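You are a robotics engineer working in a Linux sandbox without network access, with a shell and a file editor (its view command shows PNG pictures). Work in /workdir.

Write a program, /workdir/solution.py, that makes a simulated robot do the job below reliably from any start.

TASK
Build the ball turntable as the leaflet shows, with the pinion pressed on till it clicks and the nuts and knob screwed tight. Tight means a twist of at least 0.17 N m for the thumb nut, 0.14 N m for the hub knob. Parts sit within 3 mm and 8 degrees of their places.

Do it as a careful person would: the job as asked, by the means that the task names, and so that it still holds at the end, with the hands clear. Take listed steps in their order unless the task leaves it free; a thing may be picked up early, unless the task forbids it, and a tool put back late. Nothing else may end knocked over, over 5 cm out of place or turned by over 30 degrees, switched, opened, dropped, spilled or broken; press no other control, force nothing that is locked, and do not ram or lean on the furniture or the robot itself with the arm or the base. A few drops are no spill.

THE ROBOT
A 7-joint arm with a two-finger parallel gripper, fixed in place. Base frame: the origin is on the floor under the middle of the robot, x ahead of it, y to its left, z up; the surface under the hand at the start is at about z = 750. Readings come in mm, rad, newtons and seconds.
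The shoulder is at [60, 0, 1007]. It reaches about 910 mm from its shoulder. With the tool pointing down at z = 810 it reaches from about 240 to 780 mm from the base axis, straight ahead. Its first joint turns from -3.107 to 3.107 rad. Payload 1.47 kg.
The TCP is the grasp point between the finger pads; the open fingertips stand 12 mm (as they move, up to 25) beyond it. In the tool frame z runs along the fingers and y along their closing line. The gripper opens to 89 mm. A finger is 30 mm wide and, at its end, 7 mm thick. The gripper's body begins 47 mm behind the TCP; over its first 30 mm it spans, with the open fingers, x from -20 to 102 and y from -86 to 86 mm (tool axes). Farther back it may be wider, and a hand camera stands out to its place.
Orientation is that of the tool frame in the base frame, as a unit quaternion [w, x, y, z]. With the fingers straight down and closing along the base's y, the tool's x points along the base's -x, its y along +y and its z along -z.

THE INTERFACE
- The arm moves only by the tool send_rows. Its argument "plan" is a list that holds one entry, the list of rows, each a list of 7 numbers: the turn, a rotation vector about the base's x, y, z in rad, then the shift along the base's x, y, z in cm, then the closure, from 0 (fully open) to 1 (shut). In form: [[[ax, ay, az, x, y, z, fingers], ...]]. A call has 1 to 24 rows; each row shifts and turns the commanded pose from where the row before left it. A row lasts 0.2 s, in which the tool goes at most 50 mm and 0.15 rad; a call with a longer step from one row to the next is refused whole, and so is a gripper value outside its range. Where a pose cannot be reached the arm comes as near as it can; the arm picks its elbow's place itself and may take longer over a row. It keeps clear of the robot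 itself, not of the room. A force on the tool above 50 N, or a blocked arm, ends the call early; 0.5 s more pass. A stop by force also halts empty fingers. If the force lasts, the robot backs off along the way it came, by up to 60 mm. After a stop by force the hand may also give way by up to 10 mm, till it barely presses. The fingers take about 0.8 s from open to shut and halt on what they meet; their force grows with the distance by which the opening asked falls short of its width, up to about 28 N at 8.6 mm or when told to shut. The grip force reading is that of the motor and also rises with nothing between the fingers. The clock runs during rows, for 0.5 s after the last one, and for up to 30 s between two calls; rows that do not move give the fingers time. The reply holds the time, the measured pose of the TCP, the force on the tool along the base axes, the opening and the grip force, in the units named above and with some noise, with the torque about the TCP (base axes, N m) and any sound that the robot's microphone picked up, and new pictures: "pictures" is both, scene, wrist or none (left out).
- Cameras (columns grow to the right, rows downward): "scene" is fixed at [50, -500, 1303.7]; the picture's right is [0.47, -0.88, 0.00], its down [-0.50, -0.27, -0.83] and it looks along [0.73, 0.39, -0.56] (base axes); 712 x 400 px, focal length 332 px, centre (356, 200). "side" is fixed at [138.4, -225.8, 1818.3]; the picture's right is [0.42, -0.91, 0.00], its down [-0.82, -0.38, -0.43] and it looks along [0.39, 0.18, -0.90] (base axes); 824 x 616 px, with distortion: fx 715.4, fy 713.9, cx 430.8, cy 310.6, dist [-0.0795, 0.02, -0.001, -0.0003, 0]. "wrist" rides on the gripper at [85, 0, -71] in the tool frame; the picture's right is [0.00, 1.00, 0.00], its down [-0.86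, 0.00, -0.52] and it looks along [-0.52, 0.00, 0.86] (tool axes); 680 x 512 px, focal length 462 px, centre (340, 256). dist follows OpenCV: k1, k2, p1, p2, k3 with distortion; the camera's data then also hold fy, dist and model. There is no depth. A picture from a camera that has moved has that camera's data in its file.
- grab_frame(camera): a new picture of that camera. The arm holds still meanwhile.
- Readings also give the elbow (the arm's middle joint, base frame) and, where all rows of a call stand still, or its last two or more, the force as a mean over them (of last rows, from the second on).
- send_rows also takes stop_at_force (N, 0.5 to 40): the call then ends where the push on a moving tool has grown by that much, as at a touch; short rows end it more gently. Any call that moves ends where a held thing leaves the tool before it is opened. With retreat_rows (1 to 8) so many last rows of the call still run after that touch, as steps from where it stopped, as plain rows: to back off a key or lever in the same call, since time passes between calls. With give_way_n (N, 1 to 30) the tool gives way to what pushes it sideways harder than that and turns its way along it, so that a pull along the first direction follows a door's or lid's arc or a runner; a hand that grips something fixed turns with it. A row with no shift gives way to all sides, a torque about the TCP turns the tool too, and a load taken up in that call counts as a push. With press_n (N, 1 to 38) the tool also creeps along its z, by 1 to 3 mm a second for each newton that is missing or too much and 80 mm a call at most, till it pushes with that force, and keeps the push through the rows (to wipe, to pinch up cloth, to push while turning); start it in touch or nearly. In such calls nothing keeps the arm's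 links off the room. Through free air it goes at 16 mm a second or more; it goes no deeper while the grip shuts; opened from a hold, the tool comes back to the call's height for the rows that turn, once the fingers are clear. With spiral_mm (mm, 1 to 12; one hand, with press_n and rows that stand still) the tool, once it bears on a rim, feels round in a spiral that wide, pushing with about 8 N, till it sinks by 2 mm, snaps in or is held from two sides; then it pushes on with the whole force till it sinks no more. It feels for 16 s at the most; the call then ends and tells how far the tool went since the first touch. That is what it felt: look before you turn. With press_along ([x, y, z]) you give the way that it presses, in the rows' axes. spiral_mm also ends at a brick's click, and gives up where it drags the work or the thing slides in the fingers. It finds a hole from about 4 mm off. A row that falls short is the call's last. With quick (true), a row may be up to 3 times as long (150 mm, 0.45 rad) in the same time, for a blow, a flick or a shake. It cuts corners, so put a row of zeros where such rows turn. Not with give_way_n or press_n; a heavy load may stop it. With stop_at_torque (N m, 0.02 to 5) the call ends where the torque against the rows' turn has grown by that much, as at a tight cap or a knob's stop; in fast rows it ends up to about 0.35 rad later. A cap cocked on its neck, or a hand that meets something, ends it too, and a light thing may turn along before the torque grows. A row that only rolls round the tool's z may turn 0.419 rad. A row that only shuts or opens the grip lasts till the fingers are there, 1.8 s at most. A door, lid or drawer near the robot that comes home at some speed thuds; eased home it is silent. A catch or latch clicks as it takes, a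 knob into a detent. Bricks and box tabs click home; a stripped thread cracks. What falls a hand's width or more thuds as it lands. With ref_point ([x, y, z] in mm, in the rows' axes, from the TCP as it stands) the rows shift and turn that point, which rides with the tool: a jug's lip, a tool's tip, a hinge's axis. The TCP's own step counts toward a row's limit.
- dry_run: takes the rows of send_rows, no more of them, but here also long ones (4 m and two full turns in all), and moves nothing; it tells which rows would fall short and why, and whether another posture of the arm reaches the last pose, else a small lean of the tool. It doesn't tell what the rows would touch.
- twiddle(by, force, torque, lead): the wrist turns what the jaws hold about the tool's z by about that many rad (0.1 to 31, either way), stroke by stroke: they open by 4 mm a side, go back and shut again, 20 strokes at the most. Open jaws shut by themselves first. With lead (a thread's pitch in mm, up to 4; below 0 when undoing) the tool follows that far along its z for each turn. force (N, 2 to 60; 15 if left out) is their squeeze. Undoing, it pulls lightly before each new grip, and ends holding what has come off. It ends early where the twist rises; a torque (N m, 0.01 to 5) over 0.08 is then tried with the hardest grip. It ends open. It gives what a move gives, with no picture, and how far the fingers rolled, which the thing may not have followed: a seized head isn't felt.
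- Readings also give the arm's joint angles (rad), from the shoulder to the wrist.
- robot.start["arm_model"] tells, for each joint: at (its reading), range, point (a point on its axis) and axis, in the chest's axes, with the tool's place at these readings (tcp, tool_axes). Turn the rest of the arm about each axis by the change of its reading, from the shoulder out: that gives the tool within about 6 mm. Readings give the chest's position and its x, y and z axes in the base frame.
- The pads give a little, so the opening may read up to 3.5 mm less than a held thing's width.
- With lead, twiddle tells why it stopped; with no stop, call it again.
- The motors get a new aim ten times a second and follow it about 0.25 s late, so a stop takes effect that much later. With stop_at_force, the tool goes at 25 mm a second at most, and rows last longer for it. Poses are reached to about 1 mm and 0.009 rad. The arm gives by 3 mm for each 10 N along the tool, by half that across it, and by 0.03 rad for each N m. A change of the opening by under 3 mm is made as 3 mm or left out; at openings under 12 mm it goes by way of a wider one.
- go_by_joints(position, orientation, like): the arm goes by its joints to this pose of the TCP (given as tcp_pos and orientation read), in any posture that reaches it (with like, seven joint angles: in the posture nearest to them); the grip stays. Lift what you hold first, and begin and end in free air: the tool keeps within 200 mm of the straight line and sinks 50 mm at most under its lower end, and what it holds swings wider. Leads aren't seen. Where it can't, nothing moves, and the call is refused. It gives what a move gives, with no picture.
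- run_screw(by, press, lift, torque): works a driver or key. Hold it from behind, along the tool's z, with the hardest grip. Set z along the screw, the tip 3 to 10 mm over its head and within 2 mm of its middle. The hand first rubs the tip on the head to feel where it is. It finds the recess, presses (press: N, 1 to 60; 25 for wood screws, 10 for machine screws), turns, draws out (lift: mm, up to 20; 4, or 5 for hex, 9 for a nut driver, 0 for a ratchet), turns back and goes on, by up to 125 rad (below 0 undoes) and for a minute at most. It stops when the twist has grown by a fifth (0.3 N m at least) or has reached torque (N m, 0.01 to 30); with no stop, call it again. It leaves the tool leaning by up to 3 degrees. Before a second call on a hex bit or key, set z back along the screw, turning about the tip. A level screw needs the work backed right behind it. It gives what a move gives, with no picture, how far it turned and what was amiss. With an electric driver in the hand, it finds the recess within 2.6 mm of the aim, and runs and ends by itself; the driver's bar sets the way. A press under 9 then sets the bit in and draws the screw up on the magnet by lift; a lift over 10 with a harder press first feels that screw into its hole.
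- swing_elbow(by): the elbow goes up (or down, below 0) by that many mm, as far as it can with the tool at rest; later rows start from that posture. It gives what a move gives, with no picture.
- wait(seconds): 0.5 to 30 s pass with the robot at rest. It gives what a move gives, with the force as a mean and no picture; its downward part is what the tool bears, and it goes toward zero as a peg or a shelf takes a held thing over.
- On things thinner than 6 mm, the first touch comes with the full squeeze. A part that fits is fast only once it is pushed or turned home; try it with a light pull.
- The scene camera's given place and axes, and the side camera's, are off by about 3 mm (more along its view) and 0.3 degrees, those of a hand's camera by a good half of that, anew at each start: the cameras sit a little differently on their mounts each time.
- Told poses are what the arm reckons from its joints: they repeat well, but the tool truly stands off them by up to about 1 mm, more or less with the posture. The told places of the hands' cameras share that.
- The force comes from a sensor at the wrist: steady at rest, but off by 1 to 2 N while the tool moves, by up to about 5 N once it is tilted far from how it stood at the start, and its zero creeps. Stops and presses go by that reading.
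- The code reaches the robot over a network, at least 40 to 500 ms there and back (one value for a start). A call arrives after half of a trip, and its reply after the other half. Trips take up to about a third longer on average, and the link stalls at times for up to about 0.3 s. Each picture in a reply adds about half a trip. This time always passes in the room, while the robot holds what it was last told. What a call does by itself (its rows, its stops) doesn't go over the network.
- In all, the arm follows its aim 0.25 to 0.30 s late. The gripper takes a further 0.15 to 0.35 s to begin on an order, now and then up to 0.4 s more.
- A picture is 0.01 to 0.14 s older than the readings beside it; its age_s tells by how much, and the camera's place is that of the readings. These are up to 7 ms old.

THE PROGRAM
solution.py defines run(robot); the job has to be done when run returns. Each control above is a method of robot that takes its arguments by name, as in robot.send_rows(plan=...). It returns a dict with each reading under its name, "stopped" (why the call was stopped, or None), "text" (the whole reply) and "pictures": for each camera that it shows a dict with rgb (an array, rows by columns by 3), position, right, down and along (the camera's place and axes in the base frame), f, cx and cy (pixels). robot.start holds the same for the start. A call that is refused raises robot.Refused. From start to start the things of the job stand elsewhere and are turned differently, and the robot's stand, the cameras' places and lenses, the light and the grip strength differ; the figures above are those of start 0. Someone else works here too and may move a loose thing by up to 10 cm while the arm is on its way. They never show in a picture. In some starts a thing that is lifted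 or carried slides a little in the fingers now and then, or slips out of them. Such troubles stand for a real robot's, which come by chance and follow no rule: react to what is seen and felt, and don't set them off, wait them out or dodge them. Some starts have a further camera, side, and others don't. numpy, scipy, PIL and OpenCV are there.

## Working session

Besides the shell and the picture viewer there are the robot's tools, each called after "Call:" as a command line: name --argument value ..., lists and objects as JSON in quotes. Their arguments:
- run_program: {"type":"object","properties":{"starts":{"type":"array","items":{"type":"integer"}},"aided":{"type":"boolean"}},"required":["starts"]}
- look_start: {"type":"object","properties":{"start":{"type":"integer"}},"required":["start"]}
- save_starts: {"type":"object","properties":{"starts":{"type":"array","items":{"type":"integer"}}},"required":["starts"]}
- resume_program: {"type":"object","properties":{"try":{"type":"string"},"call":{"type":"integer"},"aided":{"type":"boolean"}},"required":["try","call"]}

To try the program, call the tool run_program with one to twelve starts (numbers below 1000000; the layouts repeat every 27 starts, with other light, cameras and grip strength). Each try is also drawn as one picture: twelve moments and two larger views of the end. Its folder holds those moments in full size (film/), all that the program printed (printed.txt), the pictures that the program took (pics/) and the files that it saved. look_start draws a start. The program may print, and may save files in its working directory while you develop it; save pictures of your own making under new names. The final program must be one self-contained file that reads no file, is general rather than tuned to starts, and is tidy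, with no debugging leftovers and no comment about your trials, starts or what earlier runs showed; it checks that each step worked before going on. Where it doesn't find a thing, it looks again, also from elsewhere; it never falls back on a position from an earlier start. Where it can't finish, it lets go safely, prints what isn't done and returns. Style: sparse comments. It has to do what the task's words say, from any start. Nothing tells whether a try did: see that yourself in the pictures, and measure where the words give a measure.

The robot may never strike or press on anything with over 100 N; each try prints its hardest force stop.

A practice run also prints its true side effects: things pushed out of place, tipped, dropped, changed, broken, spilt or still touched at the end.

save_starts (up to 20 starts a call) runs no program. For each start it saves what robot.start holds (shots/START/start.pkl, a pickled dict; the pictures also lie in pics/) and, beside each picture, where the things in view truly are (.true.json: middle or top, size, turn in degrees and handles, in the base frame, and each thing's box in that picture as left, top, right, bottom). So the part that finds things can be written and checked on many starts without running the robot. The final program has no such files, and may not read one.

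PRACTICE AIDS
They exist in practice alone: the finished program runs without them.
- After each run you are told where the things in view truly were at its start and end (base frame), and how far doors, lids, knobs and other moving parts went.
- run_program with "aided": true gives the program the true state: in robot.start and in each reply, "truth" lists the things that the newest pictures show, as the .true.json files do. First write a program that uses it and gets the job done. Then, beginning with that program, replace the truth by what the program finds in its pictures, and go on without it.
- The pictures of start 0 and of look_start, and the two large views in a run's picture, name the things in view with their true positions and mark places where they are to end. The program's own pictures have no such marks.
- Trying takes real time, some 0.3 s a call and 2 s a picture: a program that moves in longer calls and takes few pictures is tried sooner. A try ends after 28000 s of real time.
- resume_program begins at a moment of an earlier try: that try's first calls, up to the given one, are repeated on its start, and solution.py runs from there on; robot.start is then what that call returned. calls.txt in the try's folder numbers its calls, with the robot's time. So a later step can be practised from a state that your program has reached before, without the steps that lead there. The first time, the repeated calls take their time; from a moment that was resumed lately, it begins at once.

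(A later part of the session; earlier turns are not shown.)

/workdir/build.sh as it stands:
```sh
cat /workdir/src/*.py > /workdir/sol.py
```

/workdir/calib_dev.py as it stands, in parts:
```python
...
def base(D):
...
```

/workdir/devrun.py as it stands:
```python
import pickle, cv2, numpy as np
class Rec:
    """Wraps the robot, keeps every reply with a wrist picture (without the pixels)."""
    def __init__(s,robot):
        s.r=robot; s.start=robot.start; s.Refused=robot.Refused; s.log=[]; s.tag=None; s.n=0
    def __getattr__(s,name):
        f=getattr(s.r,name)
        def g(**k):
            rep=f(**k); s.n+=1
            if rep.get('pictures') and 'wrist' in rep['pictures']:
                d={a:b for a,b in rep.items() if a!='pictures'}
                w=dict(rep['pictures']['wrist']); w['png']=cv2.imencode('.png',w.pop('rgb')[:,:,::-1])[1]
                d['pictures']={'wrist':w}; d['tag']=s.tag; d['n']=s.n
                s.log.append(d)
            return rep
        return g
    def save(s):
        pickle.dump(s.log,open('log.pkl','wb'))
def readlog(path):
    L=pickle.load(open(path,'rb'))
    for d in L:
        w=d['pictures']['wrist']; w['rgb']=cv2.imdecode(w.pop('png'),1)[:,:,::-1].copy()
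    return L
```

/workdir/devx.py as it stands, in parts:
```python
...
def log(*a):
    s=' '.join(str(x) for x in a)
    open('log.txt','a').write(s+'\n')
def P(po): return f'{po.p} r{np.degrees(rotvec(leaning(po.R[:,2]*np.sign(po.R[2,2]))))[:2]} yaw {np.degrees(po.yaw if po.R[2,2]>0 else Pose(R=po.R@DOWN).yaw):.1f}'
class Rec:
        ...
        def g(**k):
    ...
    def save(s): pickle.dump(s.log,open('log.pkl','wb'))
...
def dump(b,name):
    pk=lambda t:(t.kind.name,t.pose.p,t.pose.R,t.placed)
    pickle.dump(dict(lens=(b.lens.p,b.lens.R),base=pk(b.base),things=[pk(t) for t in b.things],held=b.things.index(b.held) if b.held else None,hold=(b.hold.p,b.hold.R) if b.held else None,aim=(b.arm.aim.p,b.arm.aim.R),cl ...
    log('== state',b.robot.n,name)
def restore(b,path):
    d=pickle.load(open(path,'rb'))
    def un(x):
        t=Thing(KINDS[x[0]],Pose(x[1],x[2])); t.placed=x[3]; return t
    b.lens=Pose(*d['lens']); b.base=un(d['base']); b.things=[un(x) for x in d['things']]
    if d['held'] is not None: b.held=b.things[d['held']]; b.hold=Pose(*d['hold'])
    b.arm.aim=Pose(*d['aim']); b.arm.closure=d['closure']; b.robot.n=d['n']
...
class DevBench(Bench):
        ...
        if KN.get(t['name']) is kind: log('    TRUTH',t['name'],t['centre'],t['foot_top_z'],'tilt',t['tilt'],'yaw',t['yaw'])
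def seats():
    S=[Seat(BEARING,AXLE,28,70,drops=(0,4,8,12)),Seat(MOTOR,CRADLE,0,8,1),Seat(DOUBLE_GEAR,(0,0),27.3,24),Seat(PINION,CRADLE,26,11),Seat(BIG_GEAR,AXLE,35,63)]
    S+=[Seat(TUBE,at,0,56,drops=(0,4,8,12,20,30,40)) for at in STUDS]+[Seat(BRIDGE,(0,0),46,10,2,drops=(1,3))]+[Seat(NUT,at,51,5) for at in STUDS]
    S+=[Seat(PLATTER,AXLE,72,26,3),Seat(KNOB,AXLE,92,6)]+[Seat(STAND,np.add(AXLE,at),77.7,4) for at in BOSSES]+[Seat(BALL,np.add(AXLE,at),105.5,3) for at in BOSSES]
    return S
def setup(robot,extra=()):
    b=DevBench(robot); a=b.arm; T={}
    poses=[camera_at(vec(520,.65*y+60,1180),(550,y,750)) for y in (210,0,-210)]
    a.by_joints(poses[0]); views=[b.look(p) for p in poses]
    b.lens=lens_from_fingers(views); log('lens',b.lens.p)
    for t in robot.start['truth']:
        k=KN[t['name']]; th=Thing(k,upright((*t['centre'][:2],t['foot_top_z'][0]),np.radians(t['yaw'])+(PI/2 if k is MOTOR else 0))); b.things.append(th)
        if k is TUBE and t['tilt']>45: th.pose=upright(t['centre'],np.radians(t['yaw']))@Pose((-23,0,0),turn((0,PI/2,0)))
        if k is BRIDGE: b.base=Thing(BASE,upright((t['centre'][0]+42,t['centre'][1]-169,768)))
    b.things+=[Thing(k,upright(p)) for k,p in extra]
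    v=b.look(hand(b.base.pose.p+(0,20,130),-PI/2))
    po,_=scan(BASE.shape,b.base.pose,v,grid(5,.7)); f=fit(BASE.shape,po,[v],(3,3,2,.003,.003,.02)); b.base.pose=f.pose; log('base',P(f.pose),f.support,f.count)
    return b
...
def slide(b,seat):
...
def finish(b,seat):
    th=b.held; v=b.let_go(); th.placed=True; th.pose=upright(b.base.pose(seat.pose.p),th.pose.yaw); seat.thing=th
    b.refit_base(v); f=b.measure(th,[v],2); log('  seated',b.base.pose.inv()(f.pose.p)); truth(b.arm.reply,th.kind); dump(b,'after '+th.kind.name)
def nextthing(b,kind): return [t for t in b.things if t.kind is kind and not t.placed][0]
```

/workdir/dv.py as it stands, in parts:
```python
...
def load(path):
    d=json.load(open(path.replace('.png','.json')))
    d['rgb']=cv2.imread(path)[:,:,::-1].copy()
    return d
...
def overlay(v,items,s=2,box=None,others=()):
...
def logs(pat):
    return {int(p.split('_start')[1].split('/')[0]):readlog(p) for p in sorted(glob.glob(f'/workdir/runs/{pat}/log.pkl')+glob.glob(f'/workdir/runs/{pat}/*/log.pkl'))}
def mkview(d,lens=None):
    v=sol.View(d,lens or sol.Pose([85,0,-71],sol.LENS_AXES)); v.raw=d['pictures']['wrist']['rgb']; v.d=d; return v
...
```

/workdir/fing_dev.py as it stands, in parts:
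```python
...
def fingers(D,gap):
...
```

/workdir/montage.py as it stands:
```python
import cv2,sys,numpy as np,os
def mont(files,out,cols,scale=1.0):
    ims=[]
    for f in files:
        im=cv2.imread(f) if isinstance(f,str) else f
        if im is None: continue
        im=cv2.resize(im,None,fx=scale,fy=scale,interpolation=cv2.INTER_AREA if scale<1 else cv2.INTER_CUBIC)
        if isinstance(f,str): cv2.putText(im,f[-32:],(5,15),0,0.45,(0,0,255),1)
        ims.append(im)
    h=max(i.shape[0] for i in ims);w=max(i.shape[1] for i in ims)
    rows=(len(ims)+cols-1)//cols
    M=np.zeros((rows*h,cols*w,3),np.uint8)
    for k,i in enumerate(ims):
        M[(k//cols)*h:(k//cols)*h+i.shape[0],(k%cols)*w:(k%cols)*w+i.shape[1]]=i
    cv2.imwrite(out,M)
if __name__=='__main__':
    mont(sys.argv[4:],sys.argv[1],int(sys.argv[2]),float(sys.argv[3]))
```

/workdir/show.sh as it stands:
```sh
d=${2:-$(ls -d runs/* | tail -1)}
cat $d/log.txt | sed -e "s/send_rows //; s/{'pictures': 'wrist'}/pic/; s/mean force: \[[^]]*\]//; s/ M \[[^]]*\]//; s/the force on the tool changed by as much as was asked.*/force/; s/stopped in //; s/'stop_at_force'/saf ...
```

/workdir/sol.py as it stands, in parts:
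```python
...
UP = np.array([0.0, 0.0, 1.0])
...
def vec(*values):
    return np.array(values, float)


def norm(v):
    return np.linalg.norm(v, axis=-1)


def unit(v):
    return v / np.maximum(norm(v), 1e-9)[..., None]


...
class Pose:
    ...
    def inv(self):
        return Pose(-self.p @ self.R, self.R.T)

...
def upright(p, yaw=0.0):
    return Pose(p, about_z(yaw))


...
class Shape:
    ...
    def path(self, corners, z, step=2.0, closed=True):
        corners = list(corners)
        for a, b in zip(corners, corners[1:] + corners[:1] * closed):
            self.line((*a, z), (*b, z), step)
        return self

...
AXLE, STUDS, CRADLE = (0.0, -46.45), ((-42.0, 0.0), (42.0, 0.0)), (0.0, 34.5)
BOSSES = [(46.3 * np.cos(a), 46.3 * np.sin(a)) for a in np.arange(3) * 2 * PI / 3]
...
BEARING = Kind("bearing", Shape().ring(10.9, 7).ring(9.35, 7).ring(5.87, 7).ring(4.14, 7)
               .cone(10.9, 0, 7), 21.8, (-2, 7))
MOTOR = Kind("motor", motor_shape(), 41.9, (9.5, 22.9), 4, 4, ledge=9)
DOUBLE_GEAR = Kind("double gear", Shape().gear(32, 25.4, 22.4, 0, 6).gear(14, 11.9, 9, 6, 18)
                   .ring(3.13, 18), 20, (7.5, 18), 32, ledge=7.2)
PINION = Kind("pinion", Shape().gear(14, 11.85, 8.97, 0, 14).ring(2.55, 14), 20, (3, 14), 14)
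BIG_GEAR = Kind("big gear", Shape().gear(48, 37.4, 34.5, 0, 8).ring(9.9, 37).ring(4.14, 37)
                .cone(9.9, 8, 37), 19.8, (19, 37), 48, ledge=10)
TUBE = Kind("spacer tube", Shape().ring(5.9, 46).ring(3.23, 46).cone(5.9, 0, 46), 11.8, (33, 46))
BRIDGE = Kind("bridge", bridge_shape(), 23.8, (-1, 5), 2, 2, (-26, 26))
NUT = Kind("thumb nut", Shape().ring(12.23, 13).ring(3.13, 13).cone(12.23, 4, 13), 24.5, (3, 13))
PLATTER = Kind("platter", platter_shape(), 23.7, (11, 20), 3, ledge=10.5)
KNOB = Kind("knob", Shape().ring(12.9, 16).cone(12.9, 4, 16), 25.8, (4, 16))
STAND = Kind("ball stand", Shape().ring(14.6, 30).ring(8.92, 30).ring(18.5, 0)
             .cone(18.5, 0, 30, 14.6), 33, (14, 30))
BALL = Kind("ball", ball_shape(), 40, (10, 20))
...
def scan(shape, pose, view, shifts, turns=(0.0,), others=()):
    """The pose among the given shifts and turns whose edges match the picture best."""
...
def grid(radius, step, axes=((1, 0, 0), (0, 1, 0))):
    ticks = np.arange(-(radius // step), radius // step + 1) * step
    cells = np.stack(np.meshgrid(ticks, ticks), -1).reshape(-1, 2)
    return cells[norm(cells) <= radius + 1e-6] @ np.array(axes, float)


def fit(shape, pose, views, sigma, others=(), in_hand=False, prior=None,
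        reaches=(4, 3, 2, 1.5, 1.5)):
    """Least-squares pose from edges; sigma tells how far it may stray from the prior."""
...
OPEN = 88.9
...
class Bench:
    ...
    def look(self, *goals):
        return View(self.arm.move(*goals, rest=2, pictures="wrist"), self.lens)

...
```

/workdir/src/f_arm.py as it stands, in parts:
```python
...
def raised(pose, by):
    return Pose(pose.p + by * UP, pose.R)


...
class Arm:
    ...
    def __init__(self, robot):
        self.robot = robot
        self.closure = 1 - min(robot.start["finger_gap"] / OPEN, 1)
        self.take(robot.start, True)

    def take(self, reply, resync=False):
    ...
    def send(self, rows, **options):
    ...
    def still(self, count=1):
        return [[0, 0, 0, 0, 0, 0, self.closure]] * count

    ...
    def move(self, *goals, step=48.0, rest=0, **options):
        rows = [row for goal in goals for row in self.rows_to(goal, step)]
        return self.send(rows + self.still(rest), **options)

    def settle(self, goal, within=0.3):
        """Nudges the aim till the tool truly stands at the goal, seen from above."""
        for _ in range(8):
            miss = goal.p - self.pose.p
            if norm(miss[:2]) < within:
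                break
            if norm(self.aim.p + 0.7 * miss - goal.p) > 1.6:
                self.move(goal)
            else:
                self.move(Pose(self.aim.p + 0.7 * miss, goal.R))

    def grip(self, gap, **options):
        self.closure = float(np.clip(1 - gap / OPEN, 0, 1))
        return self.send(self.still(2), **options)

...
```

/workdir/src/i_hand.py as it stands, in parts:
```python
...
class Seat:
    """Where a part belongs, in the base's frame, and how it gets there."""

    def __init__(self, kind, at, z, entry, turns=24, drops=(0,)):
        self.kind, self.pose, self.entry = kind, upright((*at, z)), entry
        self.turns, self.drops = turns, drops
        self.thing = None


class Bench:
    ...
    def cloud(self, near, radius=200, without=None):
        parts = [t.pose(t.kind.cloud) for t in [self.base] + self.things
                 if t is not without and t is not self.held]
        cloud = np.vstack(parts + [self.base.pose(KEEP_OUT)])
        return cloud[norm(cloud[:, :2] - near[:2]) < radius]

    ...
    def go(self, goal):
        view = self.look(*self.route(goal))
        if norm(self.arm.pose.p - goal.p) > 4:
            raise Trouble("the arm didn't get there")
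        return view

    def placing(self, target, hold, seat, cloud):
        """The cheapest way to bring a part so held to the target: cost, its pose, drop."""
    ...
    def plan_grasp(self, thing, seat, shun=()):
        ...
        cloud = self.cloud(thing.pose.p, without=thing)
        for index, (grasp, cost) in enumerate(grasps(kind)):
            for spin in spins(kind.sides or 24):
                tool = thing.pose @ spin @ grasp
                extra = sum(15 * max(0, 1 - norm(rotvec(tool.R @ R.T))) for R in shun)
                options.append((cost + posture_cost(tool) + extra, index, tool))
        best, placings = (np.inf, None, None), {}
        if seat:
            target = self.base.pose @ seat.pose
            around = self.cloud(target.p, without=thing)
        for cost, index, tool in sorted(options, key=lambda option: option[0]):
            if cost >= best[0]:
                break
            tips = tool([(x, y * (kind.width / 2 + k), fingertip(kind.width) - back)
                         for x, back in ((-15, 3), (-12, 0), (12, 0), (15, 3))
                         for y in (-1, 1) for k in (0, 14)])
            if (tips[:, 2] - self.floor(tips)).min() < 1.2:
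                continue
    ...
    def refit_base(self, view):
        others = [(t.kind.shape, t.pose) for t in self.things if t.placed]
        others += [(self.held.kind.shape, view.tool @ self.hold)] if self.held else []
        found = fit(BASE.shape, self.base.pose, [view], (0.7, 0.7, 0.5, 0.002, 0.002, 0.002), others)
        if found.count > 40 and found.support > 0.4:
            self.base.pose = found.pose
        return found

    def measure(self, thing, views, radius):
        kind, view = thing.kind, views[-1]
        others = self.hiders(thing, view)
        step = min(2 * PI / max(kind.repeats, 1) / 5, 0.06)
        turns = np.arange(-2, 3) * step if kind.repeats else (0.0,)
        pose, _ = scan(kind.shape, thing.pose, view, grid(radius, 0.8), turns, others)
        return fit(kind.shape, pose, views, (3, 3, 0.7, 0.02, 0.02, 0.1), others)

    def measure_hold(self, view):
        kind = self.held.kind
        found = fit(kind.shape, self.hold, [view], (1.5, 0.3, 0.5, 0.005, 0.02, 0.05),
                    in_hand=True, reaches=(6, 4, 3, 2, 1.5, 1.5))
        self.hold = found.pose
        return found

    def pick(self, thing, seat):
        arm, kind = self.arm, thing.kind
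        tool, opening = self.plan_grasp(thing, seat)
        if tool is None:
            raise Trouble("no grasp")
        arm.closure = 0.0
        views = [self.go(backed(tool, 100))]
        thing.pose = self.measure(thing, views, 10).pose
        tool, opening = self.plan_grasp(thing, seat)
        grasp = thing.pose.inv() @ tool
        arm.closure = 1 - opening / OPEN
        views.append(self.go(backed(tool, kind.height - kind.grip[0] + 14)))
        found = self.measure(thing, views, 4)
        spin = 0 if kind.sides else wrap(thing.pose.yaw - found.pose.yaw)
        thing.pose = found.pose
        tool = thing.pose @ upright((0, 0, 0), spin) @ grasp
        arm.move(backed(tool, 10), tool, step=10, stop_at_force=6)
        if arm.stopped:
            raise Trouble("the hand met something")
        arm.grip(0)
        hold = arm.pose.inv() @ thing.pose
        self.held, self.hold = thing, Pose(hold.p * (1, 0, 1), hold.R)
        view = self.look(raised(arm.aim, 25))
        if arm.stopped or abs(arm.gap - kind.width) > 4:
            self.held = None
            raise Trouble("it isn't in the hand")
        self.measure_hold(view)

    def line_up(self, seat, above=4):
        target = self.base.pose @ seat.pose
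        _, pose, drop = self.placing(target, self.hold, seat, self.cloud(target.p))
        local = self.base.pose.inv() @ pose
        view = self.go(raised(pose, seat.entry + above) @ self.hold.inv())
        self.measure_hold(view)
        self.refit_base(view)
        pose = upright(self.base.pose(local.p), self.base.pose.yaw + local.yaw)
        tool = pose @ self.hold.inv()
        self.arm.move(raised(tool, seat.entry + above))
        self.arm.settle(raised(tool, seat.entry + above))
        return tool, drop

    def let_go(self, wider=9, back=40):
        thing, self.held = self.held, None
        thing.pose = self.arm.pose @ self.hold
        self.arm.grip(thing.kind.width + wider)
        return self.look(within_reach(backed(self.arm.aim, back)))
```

Call:
resume_program --try "runs/008_start0" --call 26

```text
start 0: the program ran to its end; ended at 195 s after 107 calls; force stops 0; side effects: none; picture: runs/011_start0/film.png
truly, at the start (base frame, mm): pancake stepper middle [395.0, 332.0, 768.0], turned 64.0 degrees; double gear middle [556.0, 279.0, 765.0], turned -17.0 degrees; ball bearing middle [568.0, 215.0, 767.0], turned -90.0 degrees; big gear middle [658.0, 158.0, 774.0], turned -90.0 degrees; spacer tube middle [685.0, 280.0, 779.0], turned -90.0 degrees; spacer tube middle [501.0, 77.0, 779.0], turned 43.0 degrees; bridge plate middle [538.0, 155.0, 767.0], turned 0.0 degrees; round platter middle [640.0, -212.0, 766.0], turned -90.0 degrees; ball stand middle [695.0, -332.0, 771.0], turned -90.0 degrees; practice ball middle [459.0, -102.0, 776.0], turned -44.0 degrees; ball stand middle [611.0, -339.0, 771.0], turned 176.0 degrees; practice ball middle [409.0, -408.0, 770.0], turned 13.0 degrees; ball stand middle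 [550.0, -346.0, 771.0], turned -36.0 degrees; practice ball middle [502.0, -275.0, 776.0], turned -154.0 degrees; thumb nut middle [682.0, 30.0, 762.0], turned -90.0 degrees; thumb nut middle [682.0, -25.0, 762.0], turned -90.0 degrees
truly, at the end (base frame, mm): pancake stepper middle [395.0, 332.0, 768.0], turned 64.0 degrees; double gear middle [556.0, 279.0, 765.0], turned -17.0 degrees; ball bearing middle [580.0, -60.0, 799.0], turned -134.0 degrees; big gear middle [658.0, 158.0, 774.0], turned -90.0 degrees; spacer tube middle [685.0, 280.0, 779.0], turned -90.0 degrees; spacer tube middle [501.0, 77.0, 779.0], turned 43.0 degrees; bridge plate middle [538.0, 155.0, 767.0], turned 0.0 degrees; round platter middle [640.0, -212.0, 766.0], turned -90.0 degrees; ball stand middle [695.0, -332.0, 771.0], turned -90.0 degrees; practice ball middle [459.0, -102.0, 776.0], turned -44.0 degrees; ball stand middle [611.0, -339.0, 771.0], turned 176.0 degrees; practice ball middle [409.0, -408.0, 770.0], turned 13.0 degrees; ball stand middle [550.0, -346.0, 771.0], turned -36.0 degrees; practice ball middle [502.0, -275.0, 776.0], turned -154.0 degrees; thumb nut middle [682.0, 30.0, 762.0], turned -90.0 degrees; thumb nut middle [682.0, -25.0, 762.0], turned -90.0 degrees
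```

```bash
cd /workdir && python -c "
import pickle,numpy as np,glob
R=pickle.load(open(sorted(glob.glob('runs/*/R.pkl'))[-1],'rb'))
for t,d,e,q in R: print(t,*d.round(2),'|',*e.round(1),'|',*np.round((q-R[0][3])*1000).astype(int))"
```

```text
x 0.0 0.0 0.0 | -0.5 0.2 -0.3 | 0 0 0 0 0 0 0
x 0.25 0.0 0.0 | -0.8 0.2 -0.3 | 0 0 0 0 0 0 0
x 0.5 0.0 0.0 | 0.2 -0.3 -0.4 | -4 5 0 -5 2 1 -4
x 0.75 0.0 0.0 | 0.0 -0.2 -0.3 | -4 5 0 -5 2 1 -2
x 1.0 0.0 0.0 | -0.2 -0.2 -0.3 | -4 5 0 -5 2 1 -2
x 1.25 0.0 0.0 | -0.5 -0.2 -0.3 | -4 5 0 -5 2 1 -2
x 1.5 0.0 0.0 | -0.7 -0.2 -0.3 | -4 5 0 -5 2 1 -2
x 1.75 0.0 0.0 | -1.0 -0.2 -0.3 | -4 5 0 -5 2 1 -2
x 2.0 0.0 0.0 | -0.2 0.2 -0.2 | -4 9 2 -10 4 3 -2
x 2.25 0.0 0.0 | -0.5 0.2 -0.1 | -4 9 2 -10 4 3 -2
x 2.5 0.0 0.0 | -0.8 0.2 -0.1 | -4 9 2 -10 4 3 -2
x 2.75 0.0 0.0 | -1.0 0.2 -0.1 | -4 9 2 -10 4 3 -2
x 3.0 0.0 0.0 | -1.3 0.2 -0.1 | -4 9 2 -10 4 3 -2
x 3.25 0.0 0.0 | -0.2 -0.2 -0.5 | -7 14 2 -15 7 5 -6
x 3.5 0.0 0.0 | -0.5 -0.1 -0.4 | -6 12 2 -15 6 5 -6
x 3.75 0.0 0.0 | -0.8 -0.1 -0.4 | -6 12 2 -15 6 5 -6
x 4.0 0.0 0.0 | -1.0 -0.1 -0.4 | -6 12 2 -15 6 5 -6
x 3.75 0.0 0.0 | -0.8 -0.1 -0.4 | -6 12 2 -15 6 5 -6
x 3.5 0.0 0.0 | -0.5 -0.1 -0.4 | -6 12 2 -15 6 5 -6
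x 3.25 0.0 0.0 | -0.2 -0.1 -0.4 | -6 12 2 -15 6 5 -6
x 3.0 0.0 0.0 | 0.0 -0.1 -0.4 | -6 12 2 -15 6 5 -6
x 2.75 0.0 0.0 | -1.1 0.4 0.1 | -4 9 2 -8 4 1 -2
x 2.5 0.0 0.0 | -0.9 0.3 0.0 | -4 9 2 -10 4 3 -2
x 2.25 0.0 0.0 | -0.5 0.3 0.0 | -4 9 2 -10 4 3 -2
x 2.0 0.0 0.0 | -0.4 0.3 0.0 | -4 9 2 -8 4 3 -2
x 1.75 0.0 0.0 | -0.1 0.3 0.0 | -4 9 2 -8 4 3 -2
x 1.5 0.0 0.0 | 0.1 0.3 0.0 | -4 9 2 -8 4 3 -2
x 1.25 0.0 0.0 | -0.4 -0.4 0.0 | -4 5 2 -5 2 1 -2
x 1.0 0.0 0.0 | -0.1 -0.4 -0.1 | -4 5 2 -5 2 1 -2
x 0.75 0.0 0.0 | 0.1 -0.3 -0.1 | -4 5 2 -5 2 1 -2
x 0.5 0.0 0.0 | 0.4 -0.4 -0.1 | -4 5 2 -5 2 1 -2
x 0.25 0.0 0.0 | 0.6 -0.4 -0.1 | -4 5 2 -5 2 1 -2
x 0.0 0.0 0.0 | -0.6 0.5 -0.1 | -2 0 2 0 0 0 0
y 0.0 0.0 0.0 | -0.6 0.4 -0.2 | -2 0 2 0 0 0 0
y 0.0 0.25 0.0 | -0.6 0.1 -0.2 | -2 0 2 0 0 0 0
y 0.0 0.5 0.0 | -0.6 -0.1 -0.2 | -2 0 2 0 0 0 0
y 0.0 0.75 0.0 | 0.5 -0.1 -0.2 | -4 4 2 -3 2 1 0
y 0.0 1.0 0.0 | 0.5 -0.4 -0.2 | -4 4 2 -3 2 1 0
y 0.0 1.25 0.0 | 0.5 -0.6 -0.2 | -2 4 2 -3 2 1 0
y 0.0 1.5 0.0 | -0.1 0.1 -0.1 | -2 2 3 -1 0 0 3
y 0.0 1.75 0.0 | -0.1 -0.2 -0.1 | -2 2 3 -1 0 0 1
y 0.0 2.0 0.0 | -0.1 -0.5 -0.1 | -2 2 3 -1 0 0 1
y 0.0 2.25 0.0 | -0.1 -0.8 -0.1 | -2 2 3 -1 0 0 1
y 0.0 2.5 0.0 | -0.1 -1.0 -0.1 | -2 2 3 -1 0 0 1
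y 0.0 2.75 0.0 | -0.6 -0.1 -0.3 | 0 0 3 0 -1 0 5
y 0.0 3.0 0.0 | -0.6 -0.5 -0.2 | 0 0 3 0 -1 0 5
y 0.0 2.75 0.0 | -0.6 -0.2 -0.3 | 0 0 3 0 -1 0 5
y 0.0 2.5 0.0 | -0.6 0.0 -0.3 | 0 0 3 0 -1 0 5
y 0.0 2.25 0.0 | 0.1 -0.6 -0.2 | -2 2 3 -1 0 0 1
y 0.0 2.0 0.0 | 0.1 -0.3 -0.2 | -2 2 3 -1 0 0 3
y 0.0 1.75 0.0 | 0.0 -0.1 -0.2 | -2 2 3 -1 0 0 3
y 0.0 1.5 0.0 | 0.0 0.2 -0.2 | -2 2 3 -1 0 0 3
y 0.0 1.25 0.0 | 0.0 0.4 -0.2 | -2 2 3 -1 0 0 3
y 0.0 1.0 0.0 | 0.0 0.7 -0.2 | -2 2 3 -1 0 0 3
y 0.0 0.75 0.0 | 0.6 -0.1 -0.1 | -4 4 3 -3 2 1 0
y 0.0 0.5 0.0 | 0.5 0.2 -0.1 | -4 4 3 -3 0 1 0
y 0.0 0.25 0.0 | 0.5 0.4 -0.1 | -4 4 3 -3 0 1 0
y 0.0 0.0 0.0 | -0.4 0.3 -0.1 | -4 0 2 0 0 0 0
jump 0.0 0.0 0.0 | -0.5 -0.1 0.1 | -6 0 5 0 -1 0 0
jump 0.0 0.0 0.0 | -0.2 0.0 -0.6 | -9 4 9 -3 -1 3 -2
jump 0.0 0.0 0.0 | 0.1 0.7 0.1 | -11 4 10 -7 -1 5 0
jump 0.0 0.0 0.0 | -0.5 0.4 0.2 | -14 2 12 -5 -3 5 1
jump 0.0 0.0 0.0 | 0.0 0.7 -0.1 | -16 4 16 -7 -3 5 1
jump 0.0 0.0 0.0 | -0.4 0.0 0.1 | 33 9 -40 -5 16 7 -14
jump 0.0 0.0 0.0 | -0.4 0.0 0.0 | 31 9 -37 -5 14 7 -13
jump 0.0 0.0 0.0 | -0.3 0.4 -0.1 | 29 9 -35 -5 14 7 -11
jump 0.0 0.0 0.0 | 0.0 0.4 0.5 | 26 9 -32 -7 13 8 -11
jump 0.0 0.0 0.0 | 0.4 0.0 -0.6 | 22 11 -28 -7 13 7 -11
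same 0.0 0.0 0.0 | 0.0 0.3 -0.3 | 21 9 -26 -5 11 7 -9
same 0.0 0.0 0.0 | -0.1 0.2 -0.4 | 19 7 -23 -5 11 7 -9
same 0.0 0.0 0.0 | 0.1 0.3 0.2 | 15 7 -19 -7 9 7 -7
same 0.0 0.0 0.0 | -0.2 0.2 -0.2 | 14 7 -18 -5 7 5 -7
same 0.0 0.0 0.0 | -0.4 0.3 -0.5 | 12 7 -14 -5 7 5 -7
same 0.0 0.0 0.0 | -0.2 0.2 -0.1 | 8 5 -12 -5 6 5 -6
vert 0.0 0.0 0.0 | 0.4 0.2 0.1 | 5 7 -9 -7 6 7 -6
vert 0.0 0.0 0.0 | 0.0 0.1 -0.1 | 1 5 -4 -5 4 5 -6
vert 0.0 0.0 0.0 | 0.2 0.6 -0.2 | -2 5 0 -7 2 5 -4
vert 0.0 0.0 0.0 | 0.3 0.5 -0.1 | -6 5 3 -7 0 5 -2
vert 0.0 0.0 0.0 | 0.1 -0.1 -0.2 | -11 4 9 -5 -1 5 -2
vert 0.0 0.0 0.0 | 0.0 0.2 -0.2 | -13 4 12 -5 -1 5 0
slow 0.0 0.0 0.0 | 0.5 0.7 -0.1 | 35 12 -40 -8 18 8 -14
slow 0.0 0.0 0.0 | 0.4 0.5 -0.1 | 31 11 -37 -7 16 7 -13
slow 0.0 0.0 0.0 | 0.0 0.6 -0.3 | 26 9 -32 -5 14 7 -11
slow 0.0 0.0 0.0 | 0.2 0.6 0.3 | 22 9 -28 -7 11 8 -9
slow 0.0 0.0 0.0 | 0.1 0.3 0.2 | 19 7 -23 -7 11 7 -9
slow 0.0 0.0 0.0 | 0.1 0.4 0.2 | 15 7 -19 -7 9 7 -7
z 0.0 0.0 0.0 | 0.1 0.4 0.2 | 15 7 -19 -7 9 7 -7
z 0.0 0.0 -1.0 | 0.1 0.3 0.0 | 14 9 -18 -5 9 5 -9
z 0.0 0.0 -2.0 | 0.0 0.2 0.2 | 14 11 -18 -3 11 1 -9
z 0.0 0.0 -3.0 | -0.2 0.2 0.1 | 14 11 -18 -1 11 0 -9
z 0.0 0.0 -4.0 | -0.1 0.0 -0.2 | 12 12 -16 0 13 -4 -11
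z 0.0 0.0 -5.0 | -0.1 0.0 -0.2 | 12 14 -16 0 13 -6 -11
z 0.0 0.0 -6.0 | -0.1 0.1 -0.3 | 12 16 -16 2 14 -9 -13
z 0.0 0.0 -7.0 | -0.2 0.2 -0.4 | 12 18 -14 4 16 -13 -13
z 0.0 0.0 -8.0 | -0.4 0.1 -0.3 | 10 18 -14 6 16 -14 -13
z 0.0 0.0 -9.0 | -0.1 0.0 -0.2 | 10 19 -12 6 18 -16 -14
z 0.0 0.0 -10.0 | -0.1 0.0 -0.4 | 10 21 -12 7 18 -20 -14
z 0.0 0.0 -11.0 | -0.3 0.2 -0.4 | 8 23 -12 9 20 -23 -14
z 0.0 0.0 -12.0 | -0.2 0.2 -0.2 | 8 24 -11 9 20 -25 -16
z 0.0 0.0 -13.0 | -0.2 0.1 -0.5 | 8 26 -11 11 21 -27 -16
```

```bash
cd /workdir && cat > /tmp/s.py <<'E'
import sys; sys.path.insert(0,'/workdir')
from devx import *
from dv import logs,mkview,overlay,mont
L=logs('010_start0')[0]; D={d['n']:d for d in L}
st=pickle.load(open('runs/010_start0/state_039.pkl','rb')); lens=Pose(*st['lens']); hold=Pose(*st['hold'])
ims=[]
for n in (39,41):
    v=mkview(D[n],lens)
    sh=grid(8,.7,(v.tool.R[:,0],v.tool.R[:,2]))
    po,sc=scan(MOTOR.shape,v.tool@hold,v,sh); h=v.tool.inv()@po; print(P(h),sc)
    f=fit(MOTOR.shape,h,[v],(3,.3,3,.005,.1,.05),in_hand=True,reaches=(4,3,3,2,2,1.5,1.5,1.5)); print(P(f.pose),f.support)
    ims.append(overlay(v,[(MOTOR.shape,v.tool@f.pose)],3,20))
mont(ims,'pics/m1.png',2)
E
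python /tmp/s.py
```

```text
[-0.32 -0.   36.35] r[ 0.01 -0.05] yaw -90.1 0.5488340213783013
[ 0.08 -0.02 36.02] r[0.06 0.21] yaw -90.1 0.8
[ 0.38 -0.   39.85] r[ 0.01 -0.05] yaw -90.1 0.563896132715168
[-0.01 -0.02 39.86] r[ 0.02 -0.63] yaw -90.1 0.8705882352941177
```

```bash
cd /workdir && python - <<'E'
s=open('src/f_arm.py').read()
a=s.index("    def settle"); b=s.index("    def grip")
s=s[:a]+'''    def settle(self, goal, within=0.35):
        """The joints move in steps, so each fresh approach lands a little differently."""
        bias = np.zeros(3)
        for k in range(7):
            aim = Pose(goal.p + bias, goal.R)
            self.move(*[raised(aim, 5 + k % 3)] * (k > 0), aim)
            miss = (goal.p - self.pose.p) * (1, 1, 0)
            if self.stopped or norm(miss) < within + 0.03 * k:
                break
            bias += 0.4 * miss

'''+s[b:]
open('src/f_arm.py','w').write(s)
s=open('src/i_hand.py').read()
a=s.index("    def measure_hold"); b=s.index("    def pick")
s=s[:a]+'''    def measure_hold(self, view):
        """Where the part is in the hand; it may have slid down between the fingers."""
        shape, tool = self.held.kind.shape, view.tool
        down = unit(-UP + tool.R[:, 1] * tool.R[2, 1])
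        slid, _ = scan(shape, tool @ self.hold, view, np.arange(-1, 14, 0.4)[:, None] * down)
        prior = tool.inv() @ slid if (tool(self.hold.p) - slid.p)[2] > 1.5 else self.hold
        found = fit(shape, prior, [view], (1, 0.3, 0.6, 0.005, 0.02, 0.05), in_hand=True)
        self.hold = found.pose
        return found

'''+s[b:]
a=s.index("    def line_up"); b=s.index("    def let_go")
s=s[:a]+'''    def line_up(self, seat):
        target = seat.target()
        _, pose, drop = self.placing(target, self.hold, seat, self.cloud(target.p))
        spin = target.inv() @ pose
        view = self.go(raised(pose, seat.entry + 10) @ self.hold.inv())
        self.measure_hold(view)
        self.refit_base(view)
        if seat.on is not self.base:
            seat.on.pose = self.measure(seat.on, [view], 1).pose
        tool = seat.target() @ spin @ self.hold.inv()
        self.arm.settle(raised(tool, seat.entry + 2.5))
        return tool, drop

'''+s[b:]
s=s.replace("target = self.base.pose @ seat.pose\n            around","target = seat.target()\n            around")
s=s.replace('''    def __init__(self, kind, at, z, entry, turns=24, drops=(0,)):
        self.kind, self.pose, self.entry = kind, upright((*at, z)), entry
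        self.turns, self.drops = turns, drops
        self.thing = None
''','''    def __init__(self, kind, on, at, z, entry, turns=24, drops=(0,)):
        self.kind, self.on, self.at, self.entry = kind, on, vec(*at, z), entry
        self.turns, self.drops = turns, drops
        self.thing = None

    def target(self):
        frame = upright(self.on.pose.p, self.on.pose.yaw)
        return frame @ Pose(self.at)
''')
open('src/i_hand.py','w').write(s)
s=open('devx.py').read()
a=s.index("def seats"); b=s.index("def setup")
s=s[:a]+'''def seats(b):
    B=b.base; g=lambda k:[t for t in b.things if t.kind is k]
    S=[Seat(BEARING,B,AXLE,28,70,drops=(0,4,8,12)),Seat(MOTOR,B,CRADLE,0,8,1),Seat(DOUBLE_GEAR,B,(0,0),27.3,24),Seat(PINION,g(MOTOR)[0],(0,0),26,11),Seat(BIG_GEAR,B,AXLE,35,63)]
    S+=[Seat(TUBE,B,at,0,56,drops=(0,4,8,12,20,30,40)) for at in STUDS]+[Seat(BRIDGE,B,(0,0),46,10,2,drops=(1,3))]+[Seat(NUT,B,at,51,5) for at in STUDS]
    S+=[Seat(PLATTER,B,AXLE,72,26,3),Seat(KNOB,B,AXLE,92,6)]+[Seat(STAND,g(PLATTER)[0],at,5.7,4) for at in BOSSES]+[Seat(BALL,t,(0,0),27.9,3) for t in g(STAND)]
    return S
'''+s[b:]
s=s.replace("th.pose=upright(b.base.pose(seat.pose.p),th.pose.yaw)","th.pose=upright(seat.target().p,th.pose.yaw)").replace("f=b.measure(th,[v],2);","f=b.measure(th,[v],2); th.pose=f.pose;")
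open('devx.py','w').write(s)
E
sh build.sh; cat > solution.py <<'E'
import sys; sys.path.insert(0,'/workdir')
from devx import *
def run(robot):
    robot=Rec(robot)
    try:
        b=DevBench(robot); restore(b,'/workdir/runs/010_start0/state_076.pkl'); a=b.arm; S=seats(b)
        seat=S[3]
        tool,drop=b.line_up(seat); log('tool',tool.p)
        down(a,tool.p[2]-4,step=1,stop_at_force=4,pictures='wrist')
        a.send(a.still(10),press_n=15,spiral_mm=2,press_along=[0,0,-1],pictures='wrist')
        a.send(a.still(10),press_n=25,press_along=[0,0,-1],pictures='wrist')
        log(a.reply['text'])
        finish(b,seat)
        for seat in S[4:8]:
            take(b,seat); slide(b,seat); finish(b,seat)
        seat=S[8]; take(b,seat)
        tool,drop=b.line_up(seat); log('tool',tool.p)
        down(a,tool.p[2]-1,step=1,stop_at_force=4,pictures='wrist'); dump(b,'nut on')
        a.take(robot.twiddle(by=31,lead=1.0,force=20,torque=0.25),True); log(a.reply['text'])
        a.send(a.still(),pictures='wrist')
        a.take(robot.twiddle(by=31,lead=1.0,force=20,torque=0.25),True); log(a.reply['text'])
        finish(b,seat)
    except Exception: log(traceback.format_exc())
    robot.save()
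E
```

```text
(no output)
```

Call:
resume_program --try "runs/010_start0" --call 76 --aided true

```text
start 0: the program ran to its end; ended at 160 s after 1 calls; force stops 0; side effects: none; picture: runs/012_start0/film.png
truly, at the start (base frame, mm): pancake stepper middle [395.0, 332.0, 768.0], turned 64.0 degrees; double gear middle [556.0, 279.0, 765.0], turned -17.0 degrees; ball bearing middle [568.0, 215.0, 767.0], turned -90.0 degrees; big gear middle [658.0, 158.0, 774.0], turned -90.0 degrees; spacer tube middle [685.0, 280.0, 779.0], turned -90.0 degrees; spacer tube middle [501.0, 77.0, 779.0], turned 43.0 degrees; bridge plate middle [538.0, 155.0, 767.0], turned 0.0 degrees; round platter middle [640.0, -212.0, 766.0], turned -90.0 degrees; ball stand middle [695.0, -332.0, 771.0], turned -90.0 degrees; practice ball middle [459.0, -102.0, 776.0], turned -44.0 degrees; ball stand middle [611.0, -339.0, 771.0], turned 176.0 degrees; practice ball middle [409.0, -408.0, 770.0], turned 13.0 degrees; ball stand middle [550.0, -346.0, 771.0], turned -36.0 degrees; practice ball middle [502.0, -275.0, 776.0], turned -154.0 degrees; thumb nut middle [682.0, 30.0, 762.0], turned -90.0 degrees; thumb nut middle [682.0, -25.0, 762.0], turned -90.0 degrees
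truly, at the end (base frame, mm): pancake stepper middle [580.0, 25.0, 786.0], turned -90.0 degrees; double gear middle [661.0, -69.0, 775.0], turned -120.0 degrees; ball bearing middle [580.0, -60.0, 799.0], turned -134.0 degrees; big gear middle [658.0, 158.0, 774.0], turned -90.0 degrees; spacer tube middle [685.0, 280.0, 779.0], turned -90.0 degrees; spacer tube middle [501.0, 77.0, 779.0], turned 43.0 degrees; bridge plate middle [538.0, 155.0, 767.0], turned 0.0 degrees; round platter middle [640.0, -212.0, 766.0], turned -90.0 degrees; ball stand middle [695.0, -332.0, 771.0], turned -90.0 degrees; practice ball middle [459.0, -102.0, 776.0], turned -44.0 degrees; ball stand middle [611.0, -339.0, 771.0], turned 176.0 degrees; practice ball middle [409.0, -408.0, 770.0], turned 13.0 degrees; ball stand middle [550.0, -346.0, 771.0], turned -36.0 degrees; practice ball middle [502.0, -275.0, 776.0], turned -154.0 degrees; thumb nut middle [682.0, 30.0, 762.0], turned -90.0 degrees; thumb nut middle [682.0, -25.0, 762.0], turned -90.0 degrees
```

```bash
cd /workdir && sh show.sh | grep -v "^chest\|^elbow\|^orientation\|^time\|^ft_force\|^joint angles"
```

```text
 #77 10 pic t=160 [581.9 23.2 869.5] F [-0.4 0.5 0.3] gap 0.0 g 21.2 
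Traceback (most recent call last):
 File "solution.py", line 8, in run
 tool,drop=b.line_up(seat); log('tool',tool.p)
 ~~~~~~~~~^^^^^^
 File "/workdir/sol.py", line 835, in line_up
 view = self.go(raised(pose, seat.entry + 10) @ self.hold.inv())
 File "/workdir/sol.py", line 725, in go
 raise Trouble("the arm didn't get there")
sol.Trouble: the arm didn't get there
```

```bash
cd /workdir && head -3 runs/010_start0/calls.txt; sed -n '50,62p;74,78p' runs/010_start0/calls.txt; tail -2 runs/010_start0/calls.txt; echo; sed -n '50,62p' runs/012_start0/calls.txt; tail -3 runs/012_start0/calls.txt
```

```text
1 2.4 s go_by_joints
2 4.5 s send_rows
3 6.4 s send_rows
50 102.4 s send_rows
51 104.2 s send_rows
52 121.5 s send_rows
53 122.9 s send_rows
54 124.6 s send_rows
55 125.9 s send_rows
56 131.7 s send_rows
57 138.1 s send_rows
58 139.9 s send_rows
59 141.6 s send_rows
60 142.9 s send_rows
61 146.6 s send_rows
62 147.6 s send_rows
74 167.1 s send_rows
75 168.8 s send_rows
76 170.1 s send_rows
77 172.8 s send_rows
78 173.8 s send_rows
167 330.1 s send_rows
168 331.4 s send_rows

50 102.5 s send_rows
51 103.7 s send_rows
52 108.8 s send_rows
53 110.0 s send_rows
54 111.5 s send_rows
55 112.9 s send_rows
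56 118.6 s send_rows
57 125.3 s send_rows
58 127.1 s send_rows
59 128.8 s send_rows
60 130.1 s send_rows
61 133.7 s send_rows
62 134.8 s send_rows
75 155.8 s send_rows
76 157.1 s send_rows
77 159.9 s send_rows
```

View /workdir/runs/012_start0/film.png

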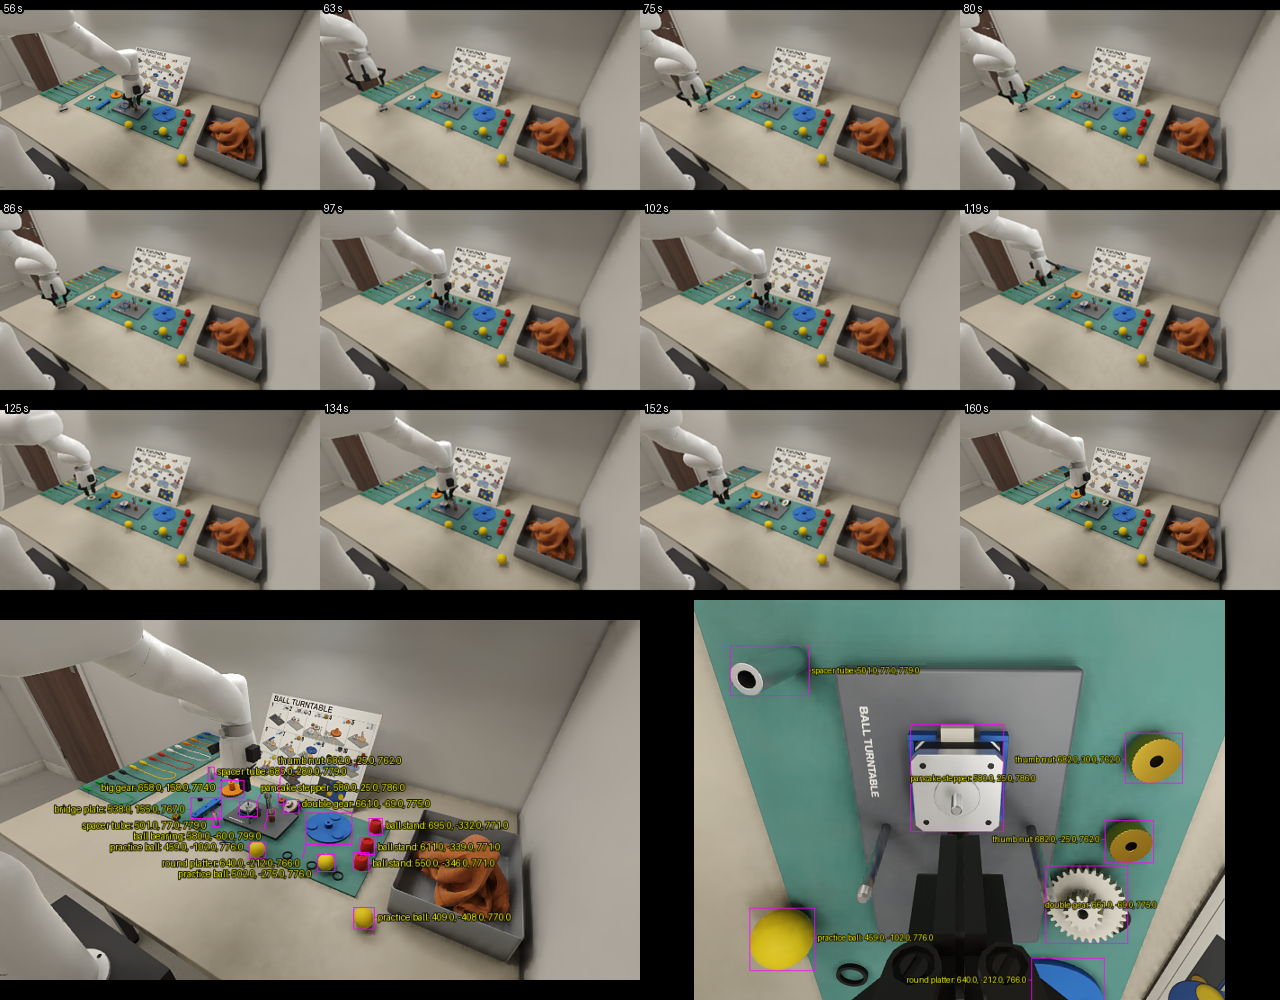

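```bash
cd /workdir && cat > solution.py <<'E'
import sys; sys.path.insert(0,'/workdir')
from devx import *
def txt(a): log('TEXT',' | '.join(l for l in a.reply['text'].split('\n') if l.split(':')[0] not in ('time','tcp_pos','orientation','ft_force','finger_gap','grasp_force','elbow','chest position','chest axes')))
def screw(b,seat,lead):
    a=b.arm; take(b,seat); tool,drop=b.line_up(seat); log('tool',tool.p)
    down(a,tool.p[2]-1,step=1,stop_at_force=4,pictures='wrist'); dump(b,'nut on')
    for k in range(2):
        a.take(b.robot.twiddle(by=31,lead=lead,force=20,torque=0.25),True); txt(a)
        a.closure=1-a.gap/OPEN; a.send(a.still(),pictures='wrist')
    finish(b,seat)
def run(robot):
    robot=Rec(robot)
    try:
        b=setup(robot,[(PINION,(465.3,203.5,756)),(KNOB,(682.8,-84,756))]); a=b.arm; S=seats(b)
        for seat in S[:3]:
            take(b,seat); slide(b,seat); finish(b,seat)
        seat=S[3]; take(b,seat)
        tool,drop=b.line_up(seat); log('tool',tool.p)
        down(a,tool.p[2]-4,step=1,stop_at_force=4,pictures='wrist')
        a.send(a.still(10),press_n=15,spiral_mm=2,press_along=[0,0,-1],pictures='wrist'); txt(a)
        a.send(a.still(10),press_n=25,press_along=[0,0,-1],pictures='wrist'); txt(a)
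        finish(b,seat)
        for seat in S[4:8]:
            take(b,seat); slide(b,seat); finish(b,seat)
        screw(b,S[8],1.0); screw(b,S[9],1.0)
        take(b,S[10]); slide(b,S[10]); finish(b,S[10])
        screw(b,S[11],1.25)
        for seat in S[12:]:
            take(b,seat); tool,drop=b.line_up(seat); log('tool',tool.p)
            down(a,tool.p[2]-3,step=1,stop_at_force=3.5); log('  left',a.pose.p-tool.p); finish(b,seat)
        b.look(raised(a.aim,80))
    except Exception: log(traceback.format_exc())
    robot.save()
E
```

```text
(no output)
```

Call:
run_program --starts '[0,27,54]' --aided true

```text
start 0: the program ran to its end; ended at 846 s after 219 calls; force stops 0; side effects: none; picture: runs/013_start0/film.png
truly, at the start (base frame, mm): pancake stepper middle [395.0, 332.0, 768.0], turned 64.0 degrees; double gear middle [556.0, 279.0, 765.0], turned -17.0 degrees; ball bearing middle [568.0, 215.0, 767.0], turned -90.0 degrees; big gear middle [658.0, 158.0, 774.0], turned -90.0 degrees; spacer tube middle [685.0, 280.0, 779.0], turned -90.0 degrees; spacer tube middle [501.0, 77.0, 779.0], turned 43.0 degrees; bridge plate middle [538.0, 155.0, 767.0], turned 0.0 degrees; round platter middle [640.0, -212.0, 766.0], turned -90.0 degrees; ball stand middle [695.0, -332.0, 771.0], turned -90.0 degrees; practice ball middle [459.0, -102.0, 776.0], turned -44.0 degrees; ball stand middle [611.0, -339.0, 771.0], turned 176.0 degrees; practice ball middle [409.0, -408.0, 770.0], turned 13.0 degrees; ball stand middle [550.0, -346.0, 771.0], turned -36.0 degrees; practice ball middle [502.0, -275.0, 776.0], turned -154.0 degrees; thumb nut middle [682.0, 30.0, 762.0], turned -90.0 degrees; thumb nut middle [682.0, -25.0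, 762.0], turned -90.0 degrees
truly, at the end (base frame, mm): pancake stepper middle [581.0, 25.0, 786.0], turned -90.0 degrees; double gear middle [580.0, -13.0, 804.0], turned -29.0 degrees; ball bearing middle [580.0, -60.0, 799.0], turned -135.0 degrees; big gear middle [580.0, -60.0, 821.0], turned -105.0 degrees; spacer tube middle [538.0, -13.0, 791.0], turned -135.0 degrees; spacer tube middle [622.0, -13.0, 791.0], turned 67.0 degrees; bridge plate middle [580.0, -13.0, 816.0], turned 0.0 degrees; round platter middle [580.0, -60.0, 850.0], turned 5.0 degrees; ball stand middle [628.0, -55.0, 864.0], turned -41.0 degrees; practice ball middle [459.0, -103.0, 776.0], turned -44.0 degrees; ball stand middle [551.0, -22.0, 863.0], turned -98.0 degrees; practice ball middle [409.0, -408.0, 770.0], turned 13.0 degrees; ball stand middle [558.0, -101.0, 864.0], turned 30.0 degrees; practice ball middle [502.0, -275.0, 776.0], turned -154.0 degrees; thumb nut middle [538.0, -13.0, 825.0], turned 175.0 degrees; thumb nut middle [622.0, -13.0, 825.0], turned 100.0 degrees

start 27: the program ran to its end; ended at 879 s after 227 calls; force stops 0; side effects: none; picture: runs/013_start27/film.png
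truly, at the start (base frame, mm): pancake stepper middle [395.0, 332.0, 768.0], turned 64.0 degrees; double gear middle [556.0, 279.0, 765.0], turned -17.0 degrees; ball bearing middle [568.0, 215.0, 767.0], turned -90.0 degrees; big gear middle [658.0, 158.0, 774.0], turned -90.0 degrees; spacer tube middle [685.0, 280.0, 779.0], turned -90.0 degrees; spacer tube middle [501.0, 77.0, 779.0], turned 43.0 degrees; bridge plate middle [538.0, 155.0, 767.0], turned 0.0 degrees; round platter middle [640.0, -212.0, 766.0], turned -90.0 degrees; ball stand middle [695.0, -332.0, 771.0], turned -90.0 degrees; practice ball middle [459.0, -102.0, 776.0], turned -44.0 degrees; ball stand middle [611.0, -339.0, 771.0], turned 176.0 degrees; practice ball middle [409.0, -408.0, 770.0], turned 13.0 degrees; ball stand middle [550.0, -346.0, 771.0], turned -36.0 degrees; practice ball middle [502.0, -275.0, 776.0], turned -154.0 degrees; thumb nut middle [682.0, 30.0, 762.0], turned -90.0 degrees; thumb nut middle [682.0, -25.0, 762.0], turned -90.0 degrees
truly, at the end (base frame, mm): pancake stepper middle [581.0, 24.0, 786.0], turned -90.0 degrees; double gear middle [581.0, -13.0, 804.0], turned -44.0 degrees; ball bearing middle [581.0, -60.0, 799.0], turned -143.0 degrees; big gear middle [581.0, -60.0, 821.0], turned -90.0 degrees; spacer tube middle [538.0, -13.0, 791.0], turned -135.0 degrees; spacer tube middle [622.0, -13.0, 791.0], turned -22.0 degrees; bridge plate middle [581.0, -13.0, 816.0], turned 0.0 degrees; round platter middle [581.0, -60.0, 850.0], turned -3.0 degrees; ball stand middle [626.0, -57.0, 863.0], turned -24.0 degrees; practice ball middle [459.0, -103.0, 776.0], turned -43.0 degrees; ball stand middle [554.0, -22.0, 863.0], turned -98.0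 degrees; practice ball middle [409.0, -408.0, 770.0], turned 13.0 degrees; ball stand middle [560.0, -101.0, 863.0], turned 30.0 degrees; practice ball middle [502.0, -275.0, 776.0], turned -154.0 degrees; thumb nut middle [538.0, -13.0, 825.0], turned 176.0 degrees; thumb nut middle [622.0, -13.0, 825.0], turned 116.0 degrees

start 54: the program ran to its end; ended at 788 s after 179 calls; force stops 0; side effects: none; picture: runs/013_start54/film.png
truly, at the start (base frame, mm): pancake stepper middle [395.0, 332.0, 768.0], turned 64.0 degrees; double gear middle [556.0, 279.0, 765.0], turned -17.0 degrees; ball bearing middle [568.0, 215.0, 767.0], turned -90.0 degrees; big gear middle [658.0, 158.0, 774.0], turned -90.0 degrees; spacer tube middle [685.0, 280.0, 779.0], turned -90.0 degrees; spacer tube middle [501.0, 77.0, 779.0], turned 43.0 degrees; bridge plate middle [538.0, 155.0, 767.0], turned 0.0 degrees; round platter middle [640.0, -212.0, 766.0], turned -90.0 degrees; ball stand middle [695.0, -332.0, 771.0], turned -90.0 degrees; practice ball middle [459.0, -102.0, 776.0], turned -44.0 degrees; ball stand middle [611.0, -339.0, 771.0], turned 176.0 degrees; practice ball middle [409.0, -408.0, 770.0], turned 13.0 degrees; ball stand middle [550.0, -346.0, 771.0], turned -36.0 degrees; practice ball middle [502.0, -275.0, 776.0], turned -154.0 degrees; thumb nut middle [682.0, 30.0, 762.0], turned -90.0 degrees; thumb nut middle [682.0, -25.0, 762.0], turned -90.0 degrees
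truly, at the end (base frame, mm): pancake stepper middle [581.0, 25.0, 786.0], turned -90.0 degrees; double gear middle [581.0, -14.0, 804.0], turned -30.0 degrees; ball bearing middle [580.0, -60.0, 799.0], turned -135.0 degrees; big gear middle [580.0, -60.0, 821.0], turned -120.0 degrees; spacer tube middle [538.0, -13.0, 791.0], turned -180.0 degrees; spacer tube middle [623.0, -13.0, 791.0], turned 129.0 degrees; bridge plate middle [581.0, -14.0, 816.0], turned 0.0 degrees; round platter middle [580.0, -60.0, 850.0], turned -11.0 degrees; ball stand middle [667.0, -227.0, 771.0], turned -71.0 degrees; practice ball middle [459.0, -102.0, 776.0], turned -44.0 degrees; ball stand middle [611.0, -339.0, 771.0], turned 176.0 degrees; practice ball middle [409.0, -408.0, 770.0], turned 13.0 degrees; ball stand middle [550.0, -346.0, 771.0], turned -36.0 degrees; practice ball middle [502.0, -275.0, 776.0], turned -154.0 degrees; thumb nut middle [538.0, -13.0, 825.0], turned 161.0 degrees; thumb nut middle [622.0, -13.0, 825.0], turned 101.0 degrees
```

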